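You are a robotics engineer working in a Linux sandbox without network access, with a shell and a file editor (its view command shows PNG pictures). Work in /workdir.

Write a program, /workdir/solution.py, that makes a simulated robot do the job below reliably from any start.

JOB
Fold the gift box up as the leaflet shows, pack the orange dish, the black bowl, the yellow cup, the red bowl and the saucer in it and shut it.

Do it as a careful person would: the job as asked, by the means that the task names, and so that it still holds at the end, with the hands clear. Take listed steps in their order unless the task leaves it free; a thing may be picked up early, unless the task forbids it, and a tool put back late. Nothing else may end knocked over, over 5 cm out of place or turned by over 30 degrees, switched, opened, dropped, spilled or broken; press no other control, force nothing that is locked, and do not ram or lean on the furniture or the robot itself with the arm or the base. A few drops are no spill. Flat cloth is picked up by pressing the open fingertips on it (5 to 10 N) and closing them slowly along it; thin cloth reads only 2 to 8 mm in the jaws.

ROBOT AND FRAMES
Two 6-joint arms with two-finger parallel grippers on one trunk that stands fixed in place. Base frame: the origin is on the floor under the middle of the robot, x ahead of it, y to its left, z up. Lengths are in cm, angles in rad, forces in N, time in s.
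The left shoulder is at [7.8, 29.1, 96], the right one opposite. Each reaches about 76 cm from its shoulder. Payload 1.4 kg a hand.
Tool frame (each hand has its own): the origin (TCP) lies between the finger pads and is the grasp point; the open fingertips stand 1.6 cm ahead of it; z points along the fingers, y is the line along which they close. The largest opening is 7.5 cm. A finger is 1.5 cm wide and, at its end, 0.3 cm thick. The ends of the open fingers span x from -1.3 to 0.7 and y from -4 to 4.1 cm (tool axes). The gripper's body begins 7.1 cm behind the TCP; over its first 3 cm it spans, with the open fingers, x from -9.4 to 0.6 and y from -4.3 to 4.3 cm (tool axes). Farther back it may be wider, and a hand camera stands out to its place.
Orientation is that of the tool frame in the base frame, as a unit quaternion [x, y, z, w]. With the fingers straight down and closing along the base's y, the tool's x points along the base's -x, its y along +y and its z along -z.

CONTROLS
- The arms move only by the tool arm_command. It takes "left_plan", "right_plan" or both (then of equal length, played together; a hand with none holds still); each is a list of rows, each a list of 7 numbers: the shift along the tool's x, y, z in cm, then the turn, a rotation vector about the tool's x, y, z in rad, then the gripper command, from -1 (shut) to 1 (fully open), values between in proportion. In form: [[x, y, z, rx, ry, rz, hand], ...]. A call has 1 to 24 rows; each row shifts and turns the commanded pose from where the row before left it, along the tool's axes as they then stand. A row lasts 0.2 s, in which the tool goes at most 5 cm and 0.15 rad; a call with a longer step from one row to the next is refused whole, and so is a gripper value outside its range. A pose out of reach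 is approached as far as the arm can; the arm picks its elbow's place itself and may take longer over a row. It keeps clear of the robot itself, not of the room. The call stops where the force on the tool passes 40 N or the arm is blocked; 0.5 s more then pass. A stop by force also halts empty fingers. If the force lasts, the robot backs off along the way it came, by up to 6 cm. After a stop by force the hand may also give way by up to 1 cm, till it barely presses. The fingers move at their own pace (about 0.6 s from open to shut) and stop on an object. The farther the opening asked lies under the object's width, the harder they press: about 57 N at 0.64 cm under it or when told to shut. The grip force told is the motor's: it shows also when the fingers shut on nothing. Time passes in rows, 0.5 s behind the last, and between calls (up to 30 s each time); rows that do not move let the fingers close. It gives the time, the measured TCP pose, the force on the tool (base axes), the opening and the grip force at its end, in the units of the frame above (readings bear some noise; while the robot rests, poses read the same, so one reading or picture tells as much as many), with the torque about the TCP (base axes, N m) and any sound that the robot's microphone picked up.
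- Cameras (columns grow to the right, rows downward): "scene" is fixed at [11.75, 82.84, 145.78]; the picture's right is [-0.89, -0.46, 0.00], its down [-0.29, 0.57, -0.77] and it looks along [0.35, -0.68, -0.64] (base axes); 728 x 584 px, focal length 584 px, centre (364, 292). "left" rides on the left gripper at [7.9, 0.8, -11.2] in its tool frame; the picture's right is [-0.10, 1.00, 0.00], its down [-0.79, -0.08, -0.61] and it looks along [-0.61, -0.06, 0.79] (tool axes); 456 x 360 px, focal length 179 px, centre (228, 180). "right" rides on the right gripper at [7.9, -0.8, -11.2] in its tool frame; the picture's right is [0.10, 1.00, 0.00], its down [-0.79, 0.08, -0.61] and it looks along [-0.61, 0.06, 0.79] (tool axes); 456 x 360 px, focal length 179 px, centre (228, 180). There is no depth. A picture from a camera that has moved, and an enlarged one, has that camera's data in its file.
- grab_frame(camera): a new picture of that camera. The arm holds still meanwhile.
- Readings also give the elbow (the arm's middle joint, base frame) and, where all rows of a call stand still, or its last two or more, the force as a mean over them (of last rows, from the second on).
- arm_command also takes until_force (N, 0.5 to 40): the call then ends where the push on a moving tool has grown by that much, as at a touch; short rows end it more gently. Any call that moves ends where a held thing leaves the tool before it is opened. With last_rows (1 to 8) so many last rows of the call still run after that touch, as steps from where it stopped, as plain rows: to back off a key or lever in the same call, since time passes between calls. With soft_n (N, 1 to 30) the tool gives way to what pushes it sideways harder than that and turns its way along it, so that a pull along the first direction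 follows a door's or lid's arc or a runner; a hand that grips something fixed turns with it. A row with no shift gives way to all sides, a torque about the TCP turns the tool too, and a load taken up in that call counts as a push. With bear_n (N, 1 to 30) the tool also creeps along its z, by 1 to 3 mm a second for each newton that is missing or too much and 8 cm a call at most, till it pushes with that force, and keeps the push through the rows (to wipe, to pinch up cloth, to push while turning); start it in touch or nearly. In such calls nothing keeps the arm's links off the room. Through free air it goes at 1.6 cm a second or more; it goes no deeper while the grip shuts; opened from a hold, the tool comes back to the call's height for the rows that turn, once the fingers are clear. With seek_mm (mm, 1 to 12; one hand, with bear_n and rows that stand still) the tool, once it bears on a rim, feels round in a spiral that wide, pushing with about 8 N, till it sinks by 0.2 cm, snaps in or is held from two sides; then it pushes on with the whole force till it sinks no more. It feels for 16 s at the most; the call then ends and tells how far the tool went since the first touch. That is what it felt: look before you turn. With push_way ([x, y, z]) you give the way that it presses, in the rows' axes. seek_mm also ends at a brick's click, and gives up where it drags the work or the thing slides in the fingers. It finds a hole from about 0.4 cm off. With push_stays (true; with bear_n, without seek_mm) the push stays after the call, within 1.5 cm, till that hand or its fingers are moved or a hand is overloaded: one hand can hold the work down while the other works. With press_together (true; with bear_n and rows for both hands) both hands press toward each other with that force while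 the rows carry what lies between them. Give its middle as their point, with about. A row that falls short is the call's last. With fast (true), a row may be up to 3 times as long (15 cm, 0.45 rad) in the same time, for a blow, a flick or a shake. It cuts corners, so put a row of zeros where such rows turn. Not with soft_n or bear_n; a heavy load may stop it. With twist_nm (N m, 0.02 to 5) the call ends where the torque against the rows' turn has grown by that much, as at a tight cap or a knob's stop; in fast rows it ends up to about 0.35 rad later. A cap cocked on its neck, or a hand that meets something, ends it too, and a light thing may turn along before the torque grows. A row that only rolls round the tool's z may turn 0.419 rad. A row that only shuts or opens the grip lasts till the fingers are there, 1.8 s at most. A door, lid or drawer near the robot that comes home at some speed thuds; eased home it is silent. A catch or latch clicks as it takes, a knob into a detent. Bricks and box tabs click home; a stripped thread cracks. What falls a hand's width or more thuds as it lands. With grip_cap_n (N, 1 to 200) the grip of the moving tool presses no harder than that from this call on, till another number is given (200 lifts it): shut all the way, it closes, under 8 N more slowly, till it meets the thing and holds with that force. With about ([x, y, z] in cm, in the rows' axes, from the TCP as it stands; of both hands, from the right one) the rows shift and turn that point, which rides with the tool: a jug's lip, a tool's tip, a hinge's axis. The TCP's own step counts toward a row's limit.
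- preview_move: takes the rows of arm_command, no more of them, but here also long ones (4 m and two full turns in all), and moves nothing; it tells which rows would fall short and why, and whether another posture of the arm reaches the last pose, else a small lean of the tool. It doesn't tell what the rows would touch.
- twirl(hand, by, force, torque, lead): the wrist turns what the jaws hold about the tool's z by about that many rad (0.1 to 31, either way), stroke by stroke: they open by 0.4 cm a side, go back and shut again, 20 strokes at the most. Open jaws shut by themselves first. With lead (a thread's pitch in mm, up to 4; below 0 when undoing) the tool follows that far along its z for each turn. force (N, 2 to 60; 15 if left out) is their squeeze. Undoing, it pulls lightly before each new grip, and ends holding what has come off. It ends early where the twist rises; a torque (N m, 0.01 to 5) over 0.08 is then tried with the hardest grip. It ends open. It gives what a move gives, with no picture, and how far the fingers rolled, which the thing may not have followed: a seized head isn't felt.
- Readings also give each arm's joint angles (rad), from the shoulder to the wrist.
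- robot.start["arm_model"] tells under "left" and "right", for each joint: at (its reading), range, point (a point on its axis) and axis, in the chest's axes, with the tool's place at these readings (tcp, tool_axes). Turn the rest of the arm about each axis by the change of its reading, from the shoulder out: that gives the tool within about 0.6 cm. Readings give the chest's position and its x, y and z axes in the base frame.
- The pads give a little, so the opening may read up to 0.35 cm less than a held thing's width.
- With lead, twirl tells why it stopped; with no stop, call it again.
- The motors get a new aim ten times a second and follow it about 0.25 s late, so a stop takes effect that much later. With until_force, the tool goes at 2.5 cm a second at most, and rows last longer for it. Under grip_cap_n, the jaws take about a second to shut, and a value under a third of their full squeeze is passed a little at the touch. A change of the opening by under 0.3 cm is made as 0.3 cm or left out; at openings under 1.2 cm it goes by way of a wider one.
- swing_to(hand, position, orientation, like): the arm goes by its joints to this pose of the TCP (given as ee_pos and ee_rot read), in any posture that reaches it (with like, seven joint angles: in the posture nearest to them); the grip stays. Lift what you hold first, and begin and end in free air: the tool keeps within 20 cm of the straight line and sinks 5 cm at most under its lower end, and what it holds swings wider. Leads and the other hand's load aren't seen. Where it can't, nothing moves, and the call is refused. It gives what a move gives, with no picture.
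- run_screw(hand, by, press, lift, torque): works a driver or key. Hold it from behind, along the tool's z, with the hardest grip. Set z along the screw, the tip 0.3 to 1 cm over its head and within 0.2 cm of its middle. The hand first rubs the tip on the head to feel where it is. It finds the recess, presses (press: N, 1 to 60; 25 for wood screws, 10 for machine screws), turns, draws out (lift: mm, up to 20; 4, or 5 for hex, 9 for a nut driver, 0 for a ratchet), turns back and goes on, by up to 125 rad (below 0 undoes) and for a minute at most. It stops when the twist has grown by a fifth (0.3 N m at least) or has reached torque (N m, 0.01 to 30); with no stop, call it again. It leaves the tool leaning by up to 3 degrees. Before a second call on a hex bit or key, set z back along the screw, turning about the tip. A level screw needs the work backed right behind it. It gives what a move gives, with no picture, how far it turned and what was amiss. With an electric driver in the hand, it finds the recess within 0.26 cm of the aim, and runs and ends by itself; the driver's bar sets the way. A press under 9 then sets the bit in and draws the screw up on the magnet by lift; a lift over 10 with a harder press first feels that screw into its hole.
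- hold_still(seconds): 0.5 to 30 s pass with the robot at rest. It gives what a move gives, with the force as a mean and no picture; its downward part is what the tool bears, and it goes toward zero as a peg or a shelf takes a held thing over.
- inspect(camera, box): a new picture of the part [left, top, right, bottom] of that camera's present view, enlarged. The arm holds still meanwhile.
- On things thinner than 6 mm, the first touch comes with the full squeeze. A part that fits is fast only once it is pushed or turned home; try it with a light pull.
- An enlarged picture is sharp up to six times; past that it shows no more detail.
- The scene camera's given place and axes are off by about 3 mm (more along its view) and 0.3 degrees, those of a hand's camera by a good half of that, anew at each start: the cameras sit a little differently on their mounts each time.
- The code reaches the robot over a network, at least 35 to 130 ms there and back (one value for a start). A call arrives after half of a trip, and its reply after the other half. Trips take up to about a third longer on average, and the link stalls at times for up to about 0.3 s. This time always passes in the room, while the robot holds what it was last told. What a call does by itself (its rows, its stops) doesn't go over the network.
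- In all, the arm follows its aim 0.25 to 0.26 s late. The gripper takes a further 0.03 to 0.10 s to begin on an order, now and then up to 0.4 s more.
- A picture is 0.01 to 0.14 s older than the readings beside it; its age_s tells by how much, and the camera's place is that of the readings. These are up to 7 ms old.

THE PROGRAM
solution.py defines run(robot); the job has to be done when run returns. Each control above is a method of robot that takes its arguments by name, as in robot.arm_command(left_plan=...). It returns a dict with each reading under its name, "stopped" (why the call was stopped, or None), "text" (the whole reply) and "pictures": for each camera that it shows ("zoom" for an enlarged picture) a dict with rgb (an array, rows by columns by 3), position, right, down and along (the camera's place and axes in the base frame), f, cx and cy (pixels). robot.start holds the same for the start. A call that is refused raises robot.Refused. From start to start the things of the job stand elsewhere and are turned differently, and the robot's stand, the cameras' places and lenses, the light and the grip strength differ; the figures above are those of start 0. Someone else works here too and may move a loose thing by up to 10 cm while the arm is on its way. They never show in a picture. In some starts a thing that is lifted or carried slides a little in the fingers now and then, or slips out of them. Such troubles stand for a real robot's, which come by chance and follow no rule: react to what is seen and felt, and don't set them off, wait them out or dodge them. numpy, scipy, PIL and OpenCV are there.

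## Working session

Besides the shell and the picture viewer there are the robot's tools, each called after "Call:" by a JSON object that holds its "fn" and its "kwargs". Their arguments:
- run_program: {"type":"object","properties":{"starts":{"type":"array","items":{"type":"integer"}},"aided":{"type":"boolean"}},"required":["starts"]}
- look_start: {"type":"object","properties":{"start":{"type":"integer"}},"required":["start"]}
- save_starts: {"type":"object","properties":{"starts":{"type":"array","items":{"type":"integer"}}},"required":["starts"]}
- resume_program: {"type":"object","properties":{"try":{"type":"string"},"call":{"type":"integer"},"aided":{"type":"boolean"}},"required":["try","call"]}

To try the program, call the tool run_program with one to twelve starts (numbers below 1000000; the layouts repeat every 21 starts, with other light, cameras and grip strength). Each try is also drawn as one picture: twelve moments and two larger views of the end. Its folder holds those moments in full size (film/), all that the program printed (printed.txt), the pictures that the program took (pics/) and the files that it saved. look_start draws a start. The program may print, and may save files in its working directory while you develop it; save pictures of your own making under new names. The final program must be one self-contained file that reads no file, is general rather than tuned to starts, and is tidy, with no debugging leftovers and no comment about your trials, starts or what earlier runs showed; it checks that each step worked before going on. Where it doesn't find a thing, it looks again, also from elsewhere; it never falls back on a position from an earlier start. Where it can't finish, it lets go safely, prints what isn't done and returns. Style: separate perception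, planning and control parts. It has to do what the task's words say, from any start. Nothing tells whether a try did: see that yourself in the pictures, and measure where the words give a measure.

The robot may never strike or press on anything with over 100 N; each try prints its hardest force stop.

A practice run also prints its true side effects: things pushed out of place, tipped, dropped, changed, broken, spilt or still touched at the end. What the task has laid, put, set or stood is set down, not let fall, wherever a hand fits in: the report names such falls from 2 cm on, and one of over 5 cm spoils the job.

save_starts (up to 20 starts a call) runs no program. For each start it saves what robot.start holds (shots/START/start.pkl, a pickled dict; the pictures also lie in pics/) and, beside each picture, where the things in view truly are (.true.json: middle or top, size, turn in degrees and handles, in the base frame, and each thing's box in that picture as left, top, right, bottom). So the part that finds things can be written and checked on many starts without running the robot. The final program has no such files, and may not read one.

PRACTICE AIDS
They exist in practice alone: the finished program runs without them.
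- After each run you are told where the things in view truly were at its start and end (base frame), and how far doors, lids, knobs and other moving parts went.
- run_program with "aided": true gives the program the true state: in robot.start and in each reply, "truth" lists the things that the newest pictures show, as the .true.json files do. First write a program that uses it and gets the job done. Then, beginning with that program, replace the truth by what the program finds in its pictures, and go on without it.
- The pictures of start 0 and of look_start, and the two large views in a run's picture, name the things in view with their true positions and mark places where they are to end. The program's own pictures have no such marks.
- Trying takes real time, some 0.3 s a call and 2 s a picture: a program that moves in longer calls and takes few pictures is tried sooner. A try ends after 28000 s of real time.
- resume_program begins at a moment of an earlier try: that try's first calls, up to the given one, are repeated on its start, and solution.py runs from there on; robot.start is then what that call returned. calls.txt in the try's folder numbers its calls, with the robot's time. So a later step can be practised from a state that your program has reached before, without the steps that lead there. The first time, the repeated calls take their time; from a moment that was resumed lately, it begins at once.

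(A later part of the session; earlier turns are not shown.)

View /workdir/tmp/a.png

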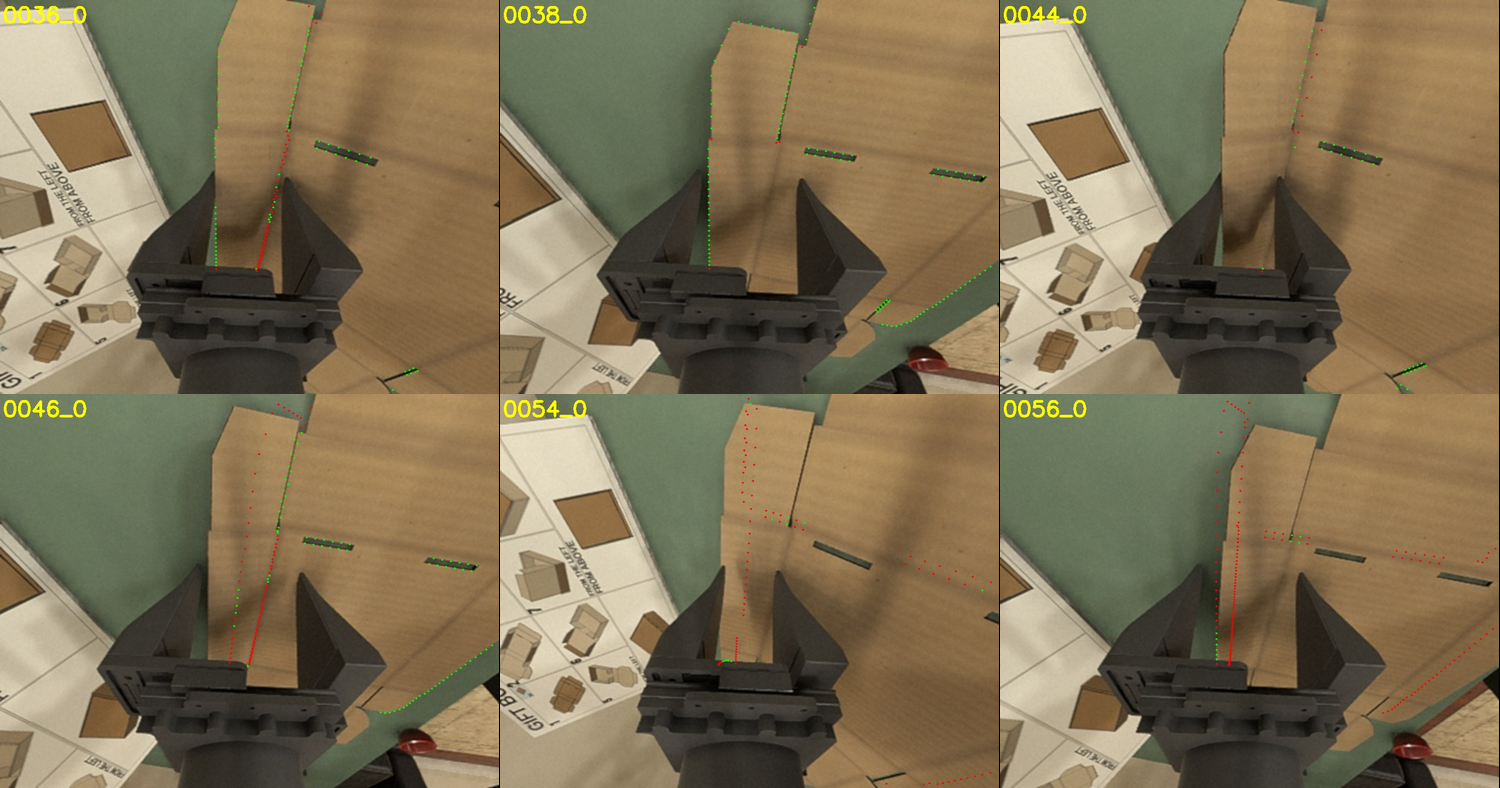

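```bash
cd /workdir && ls && wc -l src/* dev/* && cat src/a_head.py src/b_models.py
```

```text
__pycache__
dev
pics
runs
shots
solution.py
src
start0
tmp
   60 src/a_head.py
  214 src/b_models.py
  354 src/c_see.py
  239 src/e_control.py
   19 dev/base0.py
   69 dev/dbg.py
   87 dev/exp.py
   49 dev/kin.py
   15 dev/lib.py
    7 dev/mk.sh
   12 dev/pics.py
   22 dev/util.py
   17 dev/v.sh
 1164 total
"""Fold a mailer box from its flat blank, pack five dishes in it and shut it.

Parts: models (arm, hand, box), perception, planning, control and the job itself.
Lengths are in cm, forces in N and angles in rad unless a name or a comment says degrees.
"""
import math

import cv2
import numpy as np
from scipy.spatial.transform import Rotation

TABLE = 74.0
UP = np.array([0.0, 0.0, 1.0])
HANDS = {"left": 1.0, "right": -1.0}


class Failed(Exception):
    """A step of the job could not be done."""


def vec(*values):
    return np.array(values, float)


def unit(v):
    v = np.asarray(v, float)
    return v / np.linalg.norm(v)


def turn(rotvec):
    """Rotation matrix of a rotation vector."""
    return cv2.Rodrigues(np.asarray(rotvec, float))[0]


def rotvec_of(matrix):
    return Rotation.from_matrix(matrix).as_rotvec()


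def rx(a):
    return turn((a, 0, 0))


def ry(a):
    return turn((0, a, 0))


def rz(a):
    return turn((0, 0, a))


def axes(z, x):
    """Orientation with the given z axis and its x axis as near to x as can be."""
    z = unit(z)
    x = unit(np.asarray(x, float) - np.dot(x, z) * z)
    return np.stack([x, np.cross(z, x), z], 1)


def wrap(a):
    return (a + math.pi) % (2 * math.pi) - math.pi


# ======================================================================================
# Models: the arm and the hand
# ======================================================================================

JOINT_LOW = vec(-2.583, -1.536, 0.39, -1.536, 0.035, -2.059)
JOINT_HIGH = vec(3.019, 2.059, 3.054, 1.536, 3.107, 2.059)
JOINT_STIFFNESS = vec(80, 80, 80, 10, 10, 10)               # N m / rad
JOINT_SLACK = vec(4.0, 17.0, 6.0, 11.0, 8.5, 5.0) / 1000    # lag that friction causes
UPPER_ARM = 26.4
FOREARM = math.hypot(24.5, 6.0)
FOREARM_KINK = math.atan2(6.0, 24.5)
WRIST_LINK = 7.4
WRIST_TO_TCP = vec(4.4, 0, 16.63)
FULL_OPENING = 7.5
TIP = vec(0.15, 0, 1.6)                                     # between the fingertips, tool frame


def arm_base(hand):
    return vec(6, 30 * HANDS[hand], 96)


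def arm_chain(hand, q):
    """TCP, tool orientation, and the shoulder, elbow and two wrist points."""
    s = HANDS[hand]
    r1 = rz(-s * q[0])
    shoulder = arm_base(hand) + r1 @ vec(2, 0, 0)
    elbow = shoulder + r1 @ ry(q[1]) @ vec(0, 0, UPPER_ARM)
    r3 = r1 @ ry(q[1] + q[2] - math.pi / 2)
    pitch = elbow + r3 @ vec(24.5, 0, 6.0)
    r4 = r3 @ ry(q[3])
    wrist = pitch + r4 @ vec(WRIST_LINK, 0, 0)
    rot = r4 @ rz(s * (q[4] - math.pi / 2)) @ rx(-s * q[5]) @ ry(math.pi / 2)
    return wrist + rot @ WRIST_TO_TCP, rot, (shoulder, elbow, pitch, wrist)


def forward(hand, q):
    return arm_chain(hand, q)[:2]


def inverse(hand, tcp, rot):
    """Joint angles for a tool pose, or None beyond the arm's length."""
    s = HANDS[hand]
    d = tcp - rot @ WRIST_TO_TCP - arm_base(hand)
    heading = math.atan2(d[1], d[0])
    m = rz(heading).T @ rot @ ry(-math.pi / 2)
    pitch = math.atan2(-m[2, 0], m[0, 0])
    if pitch < -math.pi / 2:
        pitch += 2 * math.pi
    yaw = math.asin(max(-1.0, min(1.0, m[1, 0])))
    n = (ry(pitch) @ rz(yaw)).T @ m
    out = math.hypot(d[0], d[1]) - 2 - WRIST_LINK * math.cos(pitch)
    up = d[2] + WRIST_LINK * math.sin(pitch)
    c = (out ** 2 + up ** 2 - UPPER_ARM ** 2 - FOREARM ** 2) / (2 * UPPER_ARM * FOREARM)
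    if abs(c) > 1:
        return None
    bend = math.acos(c)
    q2 = math.atan2(out, up) - math.atan2(FOREARM * math.sin(bend), UPPER_ARM + FOREARM * c)
    q3 = bend + FOREARM_KINK
    return vec(-s * heading, q2, q3, pitch - (q2 + q3 - math.pi / 2), math.pi / 2 + s * yaw,
               -s * math.atan2(n[2, 1], n[1, 1]))


def joint_margin(q):
    """Distance of the nearest joint from its limit; negative when the pose is out of reach."""
    return -1.0 if q is None else float(min((q - JOINT_LOW).min(), (JOINT_HIGH - q).min()))


def jacobian(hand, q, point):
    """Velocity of a point riding on the tool (cm) and the tool's spin, per joint (6 x 6)."""
    s = HANDS[hand]
    _, rot, (shoulder, elbow, pitch, wrist) = arm_chain(hand, q)
    r1 = rz(-s * q[0])
    r4 = r1 @ ry(q[1] + q[2] - math.pi / 2 + q[3])
    spin = np.array([-s * UP, r1[:, 1], r1[:, 1], r1[:, 1], s * r4[:, 2], -s * rot[:, 2]])
    at = np.array([arm_base(hand), shoulder, elbow, pitch, wrist, wrist])
    return np.vstack([np.cross(spin, point - at).T, spin.T])


def corners(xs, ys, zs):
    return np.array([(x, y, z) for x in xs for y in ys for z in zs], float)


def hand_hulls(hand, opening):
    """The hand as convex point sets in its tool frame."""
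    sections = [(1.6, -0.4, 0.25), (-1.0, -3.0, 0.55), (-3.4, -5.6, 1.6), (-5.0, -9.6, 2.6),
                (-7.1, -9.6, 2.2)]              # along a finger: z, least x, thickness
    hulls = []
    for side in (-1, 1):
        rings = [corners((x, 0.7), (side * opening / 2, side * (opening / 2 + t)), (z,))
                 for z, x, t in sections]
        hulls += [np.vstack(pair) for pair in zip(rings, rings[1:])]
    y = 0.8 * HANDS[hand]
    hulls.append(corners((-9.4, 0.7), (-4.4, 4.4), (-7.1, -10.1)))
    hulls.append(np.array([(3.0 * math.cos(a) - 4.4, 3.0 * math.sin(a), z)
                           for a in np.arange(8) * math.pi / 4 for z in (-10, -20)]))
    hulls.append(corners((-1.5, 7.0), (y - 0.7, y + 0.7), (-12.2, -13.8)))
    hulls.append(corners((6.6, 10.0), (y - 1.4, y + 1.4), (-10.3, -13.8)))
    return hulls


def link_hulls(hand, q):
    """Upper arm, forearm and wrist as convex point sets in the base frame."""
    joints = arm_chain(hand, q)[2]
    ball = np.vstack([np.eye(3), -np.eye(3), corners((-1, 1), (-1, 1), (-1, 1)) * 0.6])
    return [np.vstack([a + ball * radius, b + ball * radius])
            for a, b, radius in zip(joints, joints[1:], (6.5, 6.5, 4.5))]


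# ======================================================================================
# Models: the box
# ======================================================================================
# Box frame: origin on the table under the middle of the floor, y toward the lid, z up.
# "Near" panels lie at negative x, "far" ones at positive x.  A crease reads 0 when flat.

CARD = 0.3


class Panel:
    def __init__(self, name, parent, hinge, outward, outline):
        self.name, self.parent = name, parent
        self.hinge = vec(*hinge, 0)
        self.outward = vec(*outward, 0)
        self.axis = np.cross(self.outward, UP)
        self.outline = np.array(outline, float)
        self.length = float(((self.outline - hinge) @ outward).max())


def mirrored(half):
    return half + [(-x, y) for x, y in half[::-1]]


def blank_panels():
    """The panels of the blank as it lies flat, parents first."""
    panels = [
        Panel("floor", None, (0, 0), (0, 1), mirrored([(8.15, -8.67), (8.15, 8.66)])),
        Panel("front wall", "floor", (0, -8.67), (0, -1), mirrored([(8.33, -8.67), (8.33, -13.77)])),
        Panel("wall top", "front wall", (0, -13.77), (0, -1), mirrored([(7.9, -13.77), (7.9, -14.45)])),
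        Panel("inner wall", "wall top", (0, -14.45), (0, -1),
              mirrored([(7.9, -14.45), (7.6, -19.33), (6.25, -19.33), (6.1, -19.65), (2.9, -19.65),
                        (2.75, -19.33)])),
        Panel("back wall", "floor", (0, 8.66), (0, 1), mirrored([(8.17, 8.66), (8.17, 13.74)])),
        Panel("lid", "back wall", (0, 13.74), (0, 1), mirrored([(7.7, 13.74), (7.7, 30.05)])),
        Panel("flap", "lid", (0, 30.05), (0, 1), mirrored([(7.25, 30.05), (6.05, 34.3)])),
    ]
    for side, s in (("near", -1), ("far", 1)):
        for name, parent, hinge, outward, outline in (
                ("side", "floor", (8.15, 0), (1, 0),
                 [(8.15, -8.32), (13.27, -8.32), (13.27, 8.32), (8.15, 8.32)]),
                ("front ear", side + " side", (10.8, -8.32), (0, -1),
                 [(8.48, -8.32), (13.07, -8.32), (13.07, -12.35), (12.1, -14.3), (8.48, -14.3)]),
                ("back ear", side + " side", (10.8, 8.32), (0, 1),
                 [(8.48, 8.32), (13.07, 8.32), (13.07, 12.2), (12.1, 14.1), (8.48, 14.1)]),
                ("wing", "lid", (7.7, 22), (1, 0),
                 [(7.7, 29.38), (12.0, 27.75), (12.0, 19.1), (11.1, 17.3), (10.3, 16.05),
                  (9.44, 15.1), (8.6, 14.6), (7.7, 14.44)])):
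            panels.append(Panel(f"{side} {name}", parent, (s * hinge[0], hinge[1]),
                                (s * outward[0], outward[1]), [(s * x, y) for x, y in outline]))
    return {p.name: p for p in panels}


PANELS = blank_panels()
NAMES = list(PANELS)
SLOTS = [[(s * x, y) for x, y in ((2.67, -7.8), (6.34, -7.8), (6.34, -8.25), (2.67, -8.25))]
         for s in (-1, 1)]


class Box:
    """Where the box stands and how far each crease is folded."""

    def __init__(self, x, y, yaw, angles=None):
        self.x, self.y, self.yaw = x, y, yaw
        self.angles = dict(angles or dict.fromkeys(NAMES[1:], 0.0))

    def copy(self, **changes):
        box = Box(self.x, self.y, self.yaw, self.angles)
        box.angles.update(changes)
        return box

    @property
    def rot(self):
        return rz(self.yaw)

    def point(self, local):
        return vec(self.x, self.y, TABLE) + self.rot @ np.asarray(local, float)

    def local(self, point):
        return (np.asarray(point, float) - vec(self.x, self.y, TABLE)) @ self.rot

    def frames(self):
        """Per panel (R, t), taking points of the flat blank's middle plane to the base frame."""
        frames = {"floor": (self.rot, vec(self.x, self.y, TABLE + CARD / 2))}
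        for name in NAMES[1:]:
            panel = PANELS[name]
            rot, shift = frames[panel.parent]
            own = turn(panel.axis * self.angles[name])
            frames[name] = (rot @ own, shift + rot @ (panel.hinge - own @ panel.hinge))
        return frames

    def hinge(self, name):
        """A crease's middle, its axis, and the outward and upward ways of its panel at angle 0."""
        panel = PANELS[name]
        rot, shift = self.frames()[panel.parent]
        return rot @ panel.hinge + shift, rot @ panel.axis, rot @ panel.outward, rot[:, 2]


def inside(outline, points):
    """Which of the 2-d points lie in the polygon."""
    a, b = outline[None], np.roll(outline, -1, 0)[None]
    x, y = points[:, :1], points[:, 1:2]
    spans = (a[..., 1] > y) != (b[..., 1] > y)
    cross = a[..., 0] + (y - a[..., 1]) * (b[..., 0] - a[..., 0]) / (b[..., 1] - a[..., 1] + 1e-12)
    return (spans & (x < cross)).sum(1) % 2 == 1
```

```bash
cd /workdir && cat src/c_see.py src/e_control.py
```

```text
# ======================================================================================
# Perception
# ======================================================================================

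def rim_samples(spacing=0.6):
    """Points on the panels' rims: panel, place, outward normal, and the crease they lie on."""
    rows = []
    loops = [(name, panel.outline, 1) for name, panel in PANELS.items()]
    loops += [("floor", np.array(slot), -1) for slot in SLOTS]
    for name, outline, sense in loops:
        for a, b in zip(outline, np.roll(outline, -1, 0)):
            length = np.linalg.norm(b - a)
            count = int(length / spacing)
            normal = vec(b[1] - a[1], a[0] - b[0]) / length
            if inside(outline, ((a + b) / 2 + 0.02 * normal)[None])[0] == (sense > 0):
                normal = -normal
            for i in range(count):
                point = a + (b - a) * (i + 0.5) / count
                beyond = (point + 0.05 * normal)[None]
                crease = 0
                for other, panel in PANELS.items():
                    if other != name and sense > 0 and inside(panel.outline, beyond)[0]:
                        crease = max(NAMES.index(other), NAMES.index(name))
                rows.append((NAMES.index(name), *point, 0, *normal, 0, crease))
    rows = np.array(rows)
    return rows[:, 0].astype(int), rows[:, 1:4], rows[:, 4:7], rows[:, 7].astype(int)


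RIM_PANEL, RIM_POINT, RIM_NORMAL, RIM_CREASE = rim_samples()


def carried_by(name):
    """Indices of a panel and of all that hang on it."""
    group = [name]
    for other, panel in PANELS.items():
        if panel.parent in group:
            group.append(other)
    return [NAMES.index(n) for n in group]


CARRIED = {name: np.isin(np.arange(len(NAMES)), carried_by(name)) for name in NAMES}
CARD_CHROMA = vec(0.27, -0.38)      # log(R / G) and log(B / G) of brown card in white light


class View:
    """A picture with its camera, whose pose is corrected by a small twist about a pivot."""

    def __init__(self, picture, pivot, twist_per_state):
        self.rgb = np.asarray(picture["rgb"])
        self.log = np.log(cv2.GaussianBlur(self.rgb.astype(np.float32), (0, 0), 0.7) + 6)
        self.given_at = np.array(picture["position"], float)
        self.given_rot = axes(picture["along"], picture["right"])
        self.f = float(picture["f"])
        self.centre = vec(picture["cx"], picture["cy"]) - 0.5
        self.pivot = pivot
        self.twist_per_state = twist_per_state
        self.hidden = np.zeros(self.rgb.shape[:2], np.uint8)
        self.card = CARD_CHROMA

    def correct(self, state):
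        twist = self.twist_per_state @ state
        spin = turn(twist[3:])
        self.rot = spin @ self.given_rot
        self.moved_pivot = self.pivot + twist[:3]
        self.at = self.moved_pivot + spin @ (self.given_at - self.pivot)

    def project(self, points):
        """Pixels and depths of points."""
        local = (np.asarray(points, float) - self.at) @ self.rot
        depth = local[..., 2]
        return self.centre + self.f * local[..., :2] / np.maximum(depth, 0.5)[..., None], depth

    def on_level(self, pixels, height):
        """Where the rays of pixels meet a level plane."""
        flat = (np.asarray(pixels, float) - self.centre) / self.f
        rays = np.concatenate([flat, np.ones_like(flat[..., :1])], -1) @ self.rot.T
        return self.at + rays * ((height - self.at[2]) / np.minimum(rays[..., 2:], -1e-3))

    def hide(self, hull, grow):
        """Marks what a convex body covers."""
        pixels, depth = self.project(hull)
        if depth.min() > 1.0:
            outline = cv2.convexHull(np.clip(pixels, -5000, 5000).astype(np.int32))
            cv2.fillConvexPoly(self.hidden, outline, 1)
            cv2.polylines(self.hidden, [outline], True, 1, max(1, int(2 * grow * self.f / depth.mean())))

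    def shows(self, points, border=3):
        pixels, depth = self.project(points)
        height, width = self.hidden.shape
        column, row = np.round(pixels).astype(int).T
        within = ((depth > 3) & (column >= border) & (column < width - border)
                  & (row >= border) & (row < height - border))
        return within & (self.hidden[row.clip(0, height - 1), column.clip(0, width - 1)] == 0)

    def sample(self, image, pixels):
        pixels = pixels.astype(np.float32)
        return cv2.remap(image, pixels[..., 0], pixels[..., 1], cv2.INTER_LINEAR,
                         borderMode=cv2.BORDER_REPLICATE)


def chroma(log):
    return np.stack([log[..., 0] - log[..., 1], log[..., 2] - log[..., 1]], -1)


def card_likeness(log, card):
    off = chroma(log) - card
    along = off @ unit(card)
    across = off @ unit((card[1], -card[0]))
    return np.exp(-0.5 * ((along / 0.2) ** 2 + (across / 0.09) ** 2))


def visible_rims(box, view, wanted=None):
    """The rim points on the faces that the camera sees: index, place and normal in the picture."""
    frames = box.frames()
    rots = np.array([frames[n][0] for n in NAMES])
    shifts = np.array([frames[n][1] for n in NAMES])
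    folded = np.array([True] + [abs(box.angles[n]) > 0.6 for n in NAMES[1:]])
    keep = folded[RIM_CREASE] if wanted is None else folded[RIM_CREASE] & wanted[RIM_PANEL]
    index = np.flatnonzero(keep)
    rot = rots[RIM_PANEL[index]]
    points = np.einsum("nij,nj->ni", rot, RIM_POINT[index]) + shifts[RIM_PANEL[index]]
    normals = np.einsum("nij,nj->ni", rot, RIM_NORMAL[index])
    sight = view.at - points
    facing = np.einsum("ni,ni->n", sight, rot[:, :, 2]) / np.linalg.norm(sight, axis=1)
    points = points + np.sign(facing)[:, None] * rot[:, :, 2] * CARD / 2
    concave = (RIM_CREASE[index] > 0) & (facing > 0)
    points = points - concave[:, None] * normals * CARD / 2
    good = view.shows(points) & (np.abs(facing) > 0.1)
    for k, name in enumerate(NAMES):
        eye = (view.at - shifts[k]) @ rots[k]
        spot = (points - 0.1 * normals - shifts[k]) @ rots[k]
        behind = good & (spot[:, 2] * np.sign(eye[2]) < -0.05) & (RIM_PANEL[index] != k)
        if behind.any():
            part = (spot[behind, 2] / (spot[behind, 2] - eye[2]))[:, None]
            good[behind] = ~inside(PANELS[name].outline, (spot[behind] * (1 - part) + eye * part)[:, :2])
    index, points, normals, rot = index[good], points[good], normals[good], rot[good]
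    pixels = view.project(points)[0]
    along = view.project(points + 0.1 * np.cross(rot[:, :, 2], normals))[0] - pixels
    across = np.stack([along[:, 1], -along[:, 0]], 1) / (np.linalg.norm(along, axis=1)[:, None] + 1e-9)
    outward = view.project(points + 0.1 * normals)[0] - pixels
    across *= np.sign(np.einsum("ni,ni->n", across, outward))[:, None]
    return index, points, pixels, across


def edge_strength(view, pixels, across, reach):
    """How much each place on the normals looks like the end of a card face, within +-reach px."""
    steps = np.arange(-reach - 3, reach + 4)
    line = pixels[:, None] + steps[None, :, None] * across[:, None]
    along = np.stack([across[:, 1], -across[:, 0]], 1)[:, None]
    log = sum(view.sample(view.log, line + k * along) for k in (-1.5, 0, 1.5)) / 3
    step = log[:, 4:-2] - log[:, 2:-4]
    contrast = np.abs(step.mean(2)) + np.linalg.norm(chroma(step), axis=2)
    strength = card_likeness(log[:, :-6], view.card) * contrast / (contrast + 0.25)
    return strength * (view.sample(view.hidden, line[:, 3:-3]) == 0)


def learn_card_colour(box, view):
    """Takes the card's colour in this picture from where the box should be."""
    _, _, pixels, across = visible_rims(box, view)
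    if len(pixels) > 10:
        log = view.sample(view.log, pixels[:, None] - across[:, None] * vec(4, 9, 15)[:, None])
        log = log.reshape(-1, 3)
        colours = chroma(log)[np.linalg.norm(chroma(log) - CARD_CHROMA, axis=1) < 0.28]
        if len(colours) > 20:
            view.card = np.median(colours, 0)


def match_rims(box, view, reach, wanted=None):
    """Pairs rim points with edges in the picture: index, point, normal, miss (px) and weight."""
    index, points, pixels, across = visible_rims(box, view, wanted)
    if len(index) == 0:
        return index, points, across, np.zeros(0), np.zeros(0)
    strength = edge_strength(view, pixels, across, reach + 1)
    middle = strength[:, 1:-1]
    peaks = middle * (middle >= strength[:, :-2]) * (middle >= strength[:, 2:])
    offsets = np.arange(-reach, reach + 1)
    best = (peaks * np.exp(-0.5 * (offsets / reach) ** 2)).argmax(1)
    rows = np.arange(len(index))
    low, top, high = (strength[rows, best + k] for k in range(3))
    miss = offsets[best] + np.clip(0.5 * (high - low) / (2 * top - low - high + 1e-6), -0.5, 0.5)
    weight = np.clip((peaks[rows, best] - 0.12) / 0.3, 0, 1) * np.where(RIM_CREASE[index] > 0, 0.3, 1)
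    return index, points, across, miss, weight


def rim_support(box, views, wanted=None, slack=0.15):
    """Evidence for a state of the box: rim points on edges count for it, the others against."""
    total = 0.0
    for view in views:
        index, _, pixels, across = visible_rims(box, view, wanted)
        if len(index):
            reach = int(np.clip(round(slack * view.f / np.linalg.norm(view.at - box.point(UP))), 1, 8))
            strength = edge_strength(view, pixels, across, reach).max(1)
            total += float(((np.minimum(strength, 0.6) - 0.2) * np.where(RIM_CREASE[index], 0.3, 1)).sum())
    return total


class Belief:
    """Joint estimate, with covariance, of the box and of the errors of arms and scene camera.

    An arm's part holds joint offsets (6), a shift (3), sag under its own weight (3), give under
    load (6) and a local remainder (6) that fades as the arm moves on.
    """

    ARM = {"left": slice(0, 24), "right": slice(24, 48)}
    SCENE = slice(48, 54)
    INDEX = {name: 54 + i for i, name in enumerate(["x", "y", "yaw"] + NAMES[1:])}
    LOCAL_SPREAD = np.repeat([0.13, 0.004], 3)

    def __init__(self):
        arm = np.concatenate([[0.01] * 3, [0.05] * 3, [1.0] * 3, [0.02] * 3, [0.06] * 6, self.LOCAL_SPREAD])
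        spread = np.concatenate([arm, arm, [0.35] * 3, [0.005] * 3, [5, 5, 0.3], [0.003] * 14])
        self.mean = np.zeros(len(spread))
        self.cov = np.diag(spread ** 2)
        for part in self.ARM.values():
            self.mean[part][12:18] = 0.1
            self.tie_shift_to_offsets(part)

    def tie_shift_to_offsets(self, part):
        """The readings place a downward tool to about a centimetre, whatever its turn's error."""
        hand = "left" if part.start == 0 else "right"
        q = inverse(hand, vec(40, 15 * HANDS[hand], TABLE + 8), np.diag([-1.0, 1, -1]))
        rows = self.arm_twist(hand, q, np.zeros(6))[:3]
        gain = self.cov @ rows.T @ np.linalg.inv(rows @ self.cov @ rows.T + 0.7 ** 2 * np.eye(3))
        self.cov = self.cov - gain @ rows @ self.cov

    def arm_twist(self, hand, q, strain):
        """The matrix that gives, from the state, the twist of the true tool from the read one."""
        tcp, rot, (shoulder, elbow, pitch, wrist) = arm_chain(hand, q)
        jac = jacobian(hand, q, tcp)
        out = rz(-HANDS[hand] * q[0])[:, 0]
        levers = vec((pitch + 0.5 * elbow - 1.5 * shoulder) @ out / 50 - 1, (pitch - elbow) @ out / 25 - 1,
                     (wrist + 3 * rot[:, 2] - pitch) @ out / 10)
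        matrix = np.zeros((6, len(self.mean)))
        matrix[:, self.ARM[hand]] = np.hstack([jac, np.eye(6, 3), jac[:, 1:4] * levers, -jac * strain, np.eye(6)])
        return matrix

    def arm_moved(self, hand, joint_change):
        local = np.arange(self.ARM[hand].stop - 6, self.ARM[hand].stop)
        keep = math.exp(-np.linalg.norm(joint_change * vec(2, 2, 2, 1, 1, 0.5)) / 1.0)
        self.mean[local] *= keep
        self.cov[local] *= keep
        self.cov[:, local] *= keep
        self.cov[local, local] += (1 - keep ** 2) * self.LOCAL_SPREAD ** 2

    @property
    def box(self):
        value = {name: float(self.mean[i]) for name, i in self.INDEX.items()}
        return Box(value.pop("x"), value.pop("y"), value.pop("yaw"), value)

    def spread(self, name):
        return math.sqrt(self.cov[self.INDEX[name], self.INDEX[name]])

    def expect(self, name, value, spread):
        """Starts a quantity anew from a guess."""
        i = self.INDEX[name]
        self.mean[i], self.cov[i], self.cov[:, i] = value, 0, 0
        self.cov[i, i] = spread ** 2

    def loosen(self, name, spread):
        self.cov[self.INDEX[name], self.INDEX[name]] += spread ** 2

    def loosen_place(self, shift):
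        for name, spread in (("x", shift), ("y", shift), ("yaw", shift / 12)):
            self.loosen(name, spread)

    def rim_rows(self, box, view, span, wanted):
        """Linearised equations from one view, and the counts of matched and of visible rim points."""
        reach = int(np.clip(span * view.f / np.linalg.norm(view.at - box.point(UP)), 2, 40))
        index, points, across, miss, weight = match_rims(box, view, reach, wanted)
        pixels, depth = view.project(points)
        lateral = np.einsum("ni,ni->n", across, pixels - view.centre)
        grad = np.column_stack([view.f * across, -lateral]) / depth[:, None] @ view.rot.T
        rows = np.hstack([-grad, np.cross(grad, points - view.moved_pivot)]) @ view.twist_per_state
        rows[:, self.INDEX["x"]], rows[:, self.INDEX["y"]] = grad[:, 0], grad[:, 1]
        rows[:, self.INDEX["yaw"]] = np.cross(points - box.point(UP), grad)[:, 2]
        frames = box.frames()
        for name in NAMES[1:]:
            rot, shift = frames[name]
            moment = np.cross(points - rot @ PANELS[name].hinge - shift, grad) @ (rot @ PANELS[name].axis)
            rows[:, self.INDEX[name]] = moment * CARRIED[name][RIM_PANEL[index]]
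        noise = np.hypot(0.5, 0.06 * view.f / depth)
        cut = RIM_CREASE[index] == 0
        matched = cut & (weight > 0.3) & (np.abs(miss) < 2.5 * noise)
        return ((rows / noise[:, None], miss / noise, weight, np.maximum(1, 0.3 * reach / noise)),
                vec(matched.sum(), cut.sum()))

    def fit(self, views, span, wanted=None):
        """Draws the model onto the edges that lie within span cm of it.

        Returns the covariance that would follow and the counts of matched and visible rim points.
        """
        prior, precision = self.prior, np.linalg.inv(self.cov)
        spans = [span]
        while spans[-1] > 0.26:
            spans.append(max(0.25, spans[-1] * 0.75))
        for span in [spans[0]] + spans + [0.25]:
            box = self.box
            for view in views:
                view.correct(self.mean)
            parts = [self.rim_rows(box, view, span, wanted) for view in views]
            rows, miss, weight, width = (np.concatenate(p) for p in zip(*(part[0] for part in parts)))
            step = np.zeros(len(prior))
            for _ in range(3):
                trust = 0.25 * weight * np.minimum(width, 3) / (width ** 2 + (miss - rows @ step) ** 2)
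                normal = (rows.T * trust) @ rows + precision
                step = np.linalg.solve(normal, (rows.T * trust) @ miss + precision @ (prior - self.mean))
            self.mean = self.mean + step
        for view in views:
            view.correct(self.mean)
        return np.linalg.inv(normal), sum(part[1] for part in parts)

    def scan(self, views, name):
        """Tries all likely angles of one crease and takes the best supported."""
        i, box = self.INDEX[name], self.box
        reach = 3 * self.spread(name)
        step = 0.22 / max(4.0, PANELS[name].length * (3 if name in ("back wall", "front wall") else 1))
        angles = np.arange(max(-0.1, self.mean[i] - reach), min(math.pi, self.mean[i] + reach), step)
        wanted = CARRIED[name] & (self.sure_panels(ignore=name))
        scores = [rim_support(box.copy(**{name: a}), views, wanted) - 0.5 * ((a - self.mean[i]) * 3 / reach) ** 2
                  for a in angles]
        self.mean[i] = angles[int(np.argmax(scores))]
        self.scanned.add(name)

    def sure_panels(self, ignore=None):
        sure = np.ones(len(NAMES), bool)
        for name in NAMES[1:]:
            if name != ignore and name not in self.scanned and self.spread(name) > 0.06:
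                sure &= ~CARRIED[name]
        return sure

    def update(self, views, least_share=0.55):
        """Takes in pictures.  Where they don't show the box as believed, nothing changes."""
        self.prior, self.scanned = self.mean.copy(), set()
        doubt = max(self.spread("x"), self.spread("y"), 12 * self.spread("yaw"))
        for view in views:
            view.correct(self.mean)
            learn_card_colour(self.box, view)
            twist = np.sqrt(np.diag(view.twist_per_state @ self.cov @ view.twist_per_state.T))
            doubt = max(doubt, twist[:3].max(), 20 * twist[3:].max())
        span = float(np.clip(2.5 * doubt, 0.5, 3.0))
        cov, (matched, visible) = self.fit(views, span, self.sure_panels())
        unsure = [name for name in NAMES[1:] if self.spread(name) > 0.06]
        for name in unsure:
            self.scan(views, name)
        if unsure:
            cov, (matched, visible) = self.fit(views, 0.5)
        self.share = matched / (visible + 3)
        if matched < 25 or self.share < least_share:
            self.mean = self.prior
            return False
        self.cov = (cov + cov.T) / 2
        return True


# ======================================================================================
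# Control
# ======================================================================================

NO_FORCE = np.zeros(3)


class Goal:
    """Where a point of the tool is truly to be, and the force it is to exert there."""

    def __init__(self, point, rot, at=TIP, opening=None, force=NO_FORCE, moment=NO_FORCE):
        self.point, self.rot, self.at = np.asarray(point, float), rot, np.asarray(at, float)
        self.opening, self.force, self.moment = opening, np.asarray(force, float), np.asarray(moment, float)

    @property
    def tcp(self):
        return self.point - self.rot @ self.at

    def but(self, shift=NO_FORCE, **changes):
        values = {**vars(self), **changes}
        values["point"] = values["point"] + shift
        return Goal(**values)

    def toward(self, other, part):
        """The goal a part of the way to another one."""
        start = self.tcp + self.rot @ other.at
        moment = self.moment + np.cross(self.point - start, self.force)
        return Goal(start + part * (other.point - start),
                    self.rot @ turn(part * rotvec_of(self.rot.T @ other.rot)), other.at,
                    other.opening, self.force + part * (other.force - self.force), moment + part * (other.moment - moment))


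def give(hand, q, goal):
    """How far the soft joints have to be commanded beyond q to exert a goal's load (moment in N cm)."""
    tcp, rot = forward(hand, q)
    jac = jacobian(hand, q, tcp + rot @ goal.at)
    return jac.T @ np.concatenate([goal.force, goal.moment]) / 100 / JOINT_STIFFNESS


class Arm:
    """One arm: turns goals into rows, allowing for its calibration, friction and softness."""

    def __init__(self, hand, belief, reply):
        self.hand, self.belief = hand, belief
        self.q = None
        self.read(reply)
        self.aim = self.q.copy()            # joint angles last commanded
        self.aim_pose = self.read_pose
        self.sag = np.zeros(6)              # lag at rest that is neither friction nor load
        self.heading = np.zeros(6)          # the way each joint last went
        self.grip = self.opening
        self.goal = Goal(self.point(), self.pose()[1])

    def read(self, reply):
        q = np.array(reply[self.hand + "_joint angles"])[[0, 1, 3, 4, 5, 6]]
        if self.q is not None:
            self.belief.arm_moved(self.hand, q - self.q)
        self.q = q
        self.read_pose = (np.array(reply[self.hand + "_ee_pos"]),
                          Rotation.from_quat(reply[self.hand + "_ee_rot"]).as_matrix())
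        self.opening = reply[self.hand + "_opening"]
        self.squeeze = reply[self.hand + "_grasp_force"]

    @property
    def strain(self):
        """Each joint's lag behind its command: its torque over its stiffness."""
        return self.aim - self.q - self.sag

    def twist_per_state(self):
        return self.belief.arm_twist(self.hand, self.q, self.strain)

    def pose(self):
        """The true TCP and orientation, as far as they are known."""
        twist = self.twist_per_state() @ self.belief.mean
        return self.read_pose[0] + twist[:3], turn(twist[3:]) @ self.read_pose[1]

    def point(self, at=TIP):
        tcp, rot = self.pose()
        return tcp + rot @ at

    def load(self, at=TIP):
        """The force that the tool exerts at a point, from the joints' lag."""
        tcp, rot = self.read_pose
        per_newton = jacobian(self.hand, self.q, tcp + rot @ at)[:3].T / 100 / JOINT_STIFFNESS[:, None]
        lag = self.strain - JOINT_SLACK * self.heading
        return np.linalg.lstsq(per_newton / JOINT_SLACK[:, None], lag / JOINT_SLACK, rcond=None)[0]

    def joints_for(self, goal, guess):
        """The readings at which the tool is truly at a goal, and the lag that exerts its load."""
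        q = guess
        for _ in range(3):
            lag = give(self.hand, q, goal)
            twist = self.belief.arm_twist(self.hand, q, lag) @ self.belief.mean
            q = inverse(self.hand, goal.tcp - twist[:3], turn(-twist[3:]) @ goal.rot)
            if joint_margin(q) < -0.1:
                raise Failed(f"the {self.hand} hand can't reach {np.round(goal.point)}")
        return q, give(self.hand, q, goal)

    def waypoints(self, goals, step, turn_step):
        """Goals a row apart, from where the tool is."""
        last = self.goal.but(point=self.point(self.goal.at), rot=self.pose()[1])
        points = []
        for goal in goals:
            distance = np.linalg.norm(goal.point - last.tcp - last.rot @ goal.at)
            count = math.ceil(max(1, distance / step, np.linalg.norm(rotvec_of(last.rot.T @ goal.rot)) / turn_step,
                                  np.linalg.norm(goal.force - last.force) / 6))
            points += [last.toward(goal, (i + 1) / count) for i in range(count)]
            last = goal
        return points

    def aims(self, goals, step, turn_step):
        """Joint commands with finger openings, one a row."""
        q, lag, aims = self.q, give(self.hand, self.q, self.goal), []
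        for goal in self.waypoints(goals, step, turn_step):
            q_next, lag_next = self.joints_for(goal, q)
            self.heading = np.where(np.abs(q_next - q) > 0.0015, np.sign(q_next - q),
                                    np.where(np.abs(lag_next - lag) > 0.003, np.sign(lag_next - lag), self.heading))
            q, lag = q_next, lag_next
            if goal.opening is not None:
                self.grip = goal.opening
            aims.append((q + lag + self.sag + JOINT_SLACK * self.heading, self.grip))
        self.goal = goals[-1]
        return aims

    def rows(self, aims, limit=1):
        rows = []
        for aim, grip in aims:
            self.aim = np.clip(aim, JOINT_LOW, JOINT_HIGH)
            (tcp, rot), (tcp_next, rot_next) = self.aim_pose, forward(self.hand, self.aim)
            spin = rotvec_of(rot.T @ rot_next)
            count = math.ceil(max(1, np.linalg.norm(tcp_next - tcp) / 4.9 / limit, np.linalg.norm(spin) / 0.148 / limit))
            for i in range(count):
                shift = (rot @ turn(spin * i / count)).T @ (tcp_next - tcp) / count
                rows.append([*shift.tolist(), *(spin / count).tolist(),
                             float(np.clip(2 * grip / FULL_OPENING - 1, -1, 1))])
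            self.aim_pose = tcp_next, rot_next
        return rows

    def learn_sag(self):
        """After a move through free air, whatever lag friction doesn't explain is sag."""
        self.sag = np.clip(self.aim - self.q - JOINT_SLACK * self.heading, -0.06, 0.06)

    def forget_command(self):
        """The robot has set its commanded pose to the measured one."""
        self.aim, self.aim_pose = self.q.copy(), self.read_pose
        self.heading = np.zeros(6)
        self.goal = Goal(self.point(), self.pose()[1])


class Rig:
    """Both arms and the cameras."""

    def __init__(self, robot):
        self.robot = robot
        self.belief = Belief()
        self.arms = {hand: Arm(hand, self.belief, robot.start) for hand in HANDS}
        self.scene_picture = robot.start["pictures"]["scene"]
        self.heard = ""

    @property
    def box(self):
        return self.belief.box

    def call(self, name, **arguments):
        reply = getattr(self.robot, name)(**arguments)
        if "left_joint angles" in reply:
            for arm in self.arms.values():
                arm.read(reply)
        return reply

    def play(self, plans, **options):
        """Sends rows; returns False if the robot stopped them."""
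        length = max(len(rows) for rows in plans.values())
        for rows in plans.values():
            rows += [[0.0] * 6 + rows[-1][6:]] * (length - len(rows))
        for first in range(0, length, 24):
            reply = self.call("arm_command", **options,
                              **{hand + "_plan": rows[first:first + 24] for hand, rows in plans.items()})
            if reply["stopped"]:
                for hand in plans:
                    self.arms[hand].forget_command()
                return False
        return True

    def move(self, goals, speed=10.0, free=False, dwell=0, **options):
        """Takes hands through lists of goals at about that many cm a second."""
        plans = {}
        for hand, path in goals.items():
            arm = self.arms[hand]
            aims = arm.aims(path, speed * 0.2, min(0.13, speed * 0.025))
            plans[hand] = arm.rows(aims + aims[-1:] * dwell)
        done = self.play(plans, **options)
        if free and done:
            for hand in goals:
                self.arms[hand].learn_sag()
        return done

    def settle(self, hand, goal, tolerance=0.15, speed=10.0):
        """Moves through free air and corrects until the tool is at the goal."""
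        arm = self.arms[hand]
        for _ in range(4):
            self.move({hand: [goal]}, speed, free=True)
            if (np.linalg.norm(arm.point(goal.at) - goal.point) < tolerance
                    and np.linalg.norm(rotvec_of(arm.pose()[1].T @ goal.rot)) < tolerance / 10):
                break

    def view(self, camera, picture=None):
        """A picture with its camera corrected and the robot's own parts masked."""
        if picture is None:
            picture = self.call("grab_frame", camera=camera)["pictures"][camera]
        if camera == "scene":
            matrix = np.zeros((6, len(self.belief.mean)))
            matrix[:, Belief.SCENE] = np.eye(6)
            view = View(picture, np.array(picture["position"], float), matrix)
        else:
            view = View(picture, self.arms[camera].read_pose[0], self.arms[camera].twist_per_state())
        view.correct(self.belief.mean)
        for hand, arm in self.arms.items():
            tcp, rot = arm.pose()
            hulls = [hull @ rot.T + tcp for hull in hand_hulls(hand, arm.opening)]
            if hand == camera:
                hulls = hulls[:-2]
            else:
                hulls += link_hulls(hand, arm.q)
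            for hull in hulls:
                view.hide(hull, 0.15 if hand == camera else 0.5)
        return view

    def scene_close_up(self, centre, radius):
        """An enlarged view from the scene camera."""
        whole = self.view("scene", self.scene_picture)
        pixel, depth = whole.project(centre)
        height, width = whole.hidden.shape
        half = min(radius * whole.f / depth / height * 2, 1.0) * vec(width, height) / 2
        pixel = np.clip(pixel, half, vec(width, height) - half)
        window = [int(v) for v in (*(pixel - half), *(pixel + half))]
        return self.view("scene", self.call("inspect", camera="scene", box=window)["pictures"]["zoom"])
```

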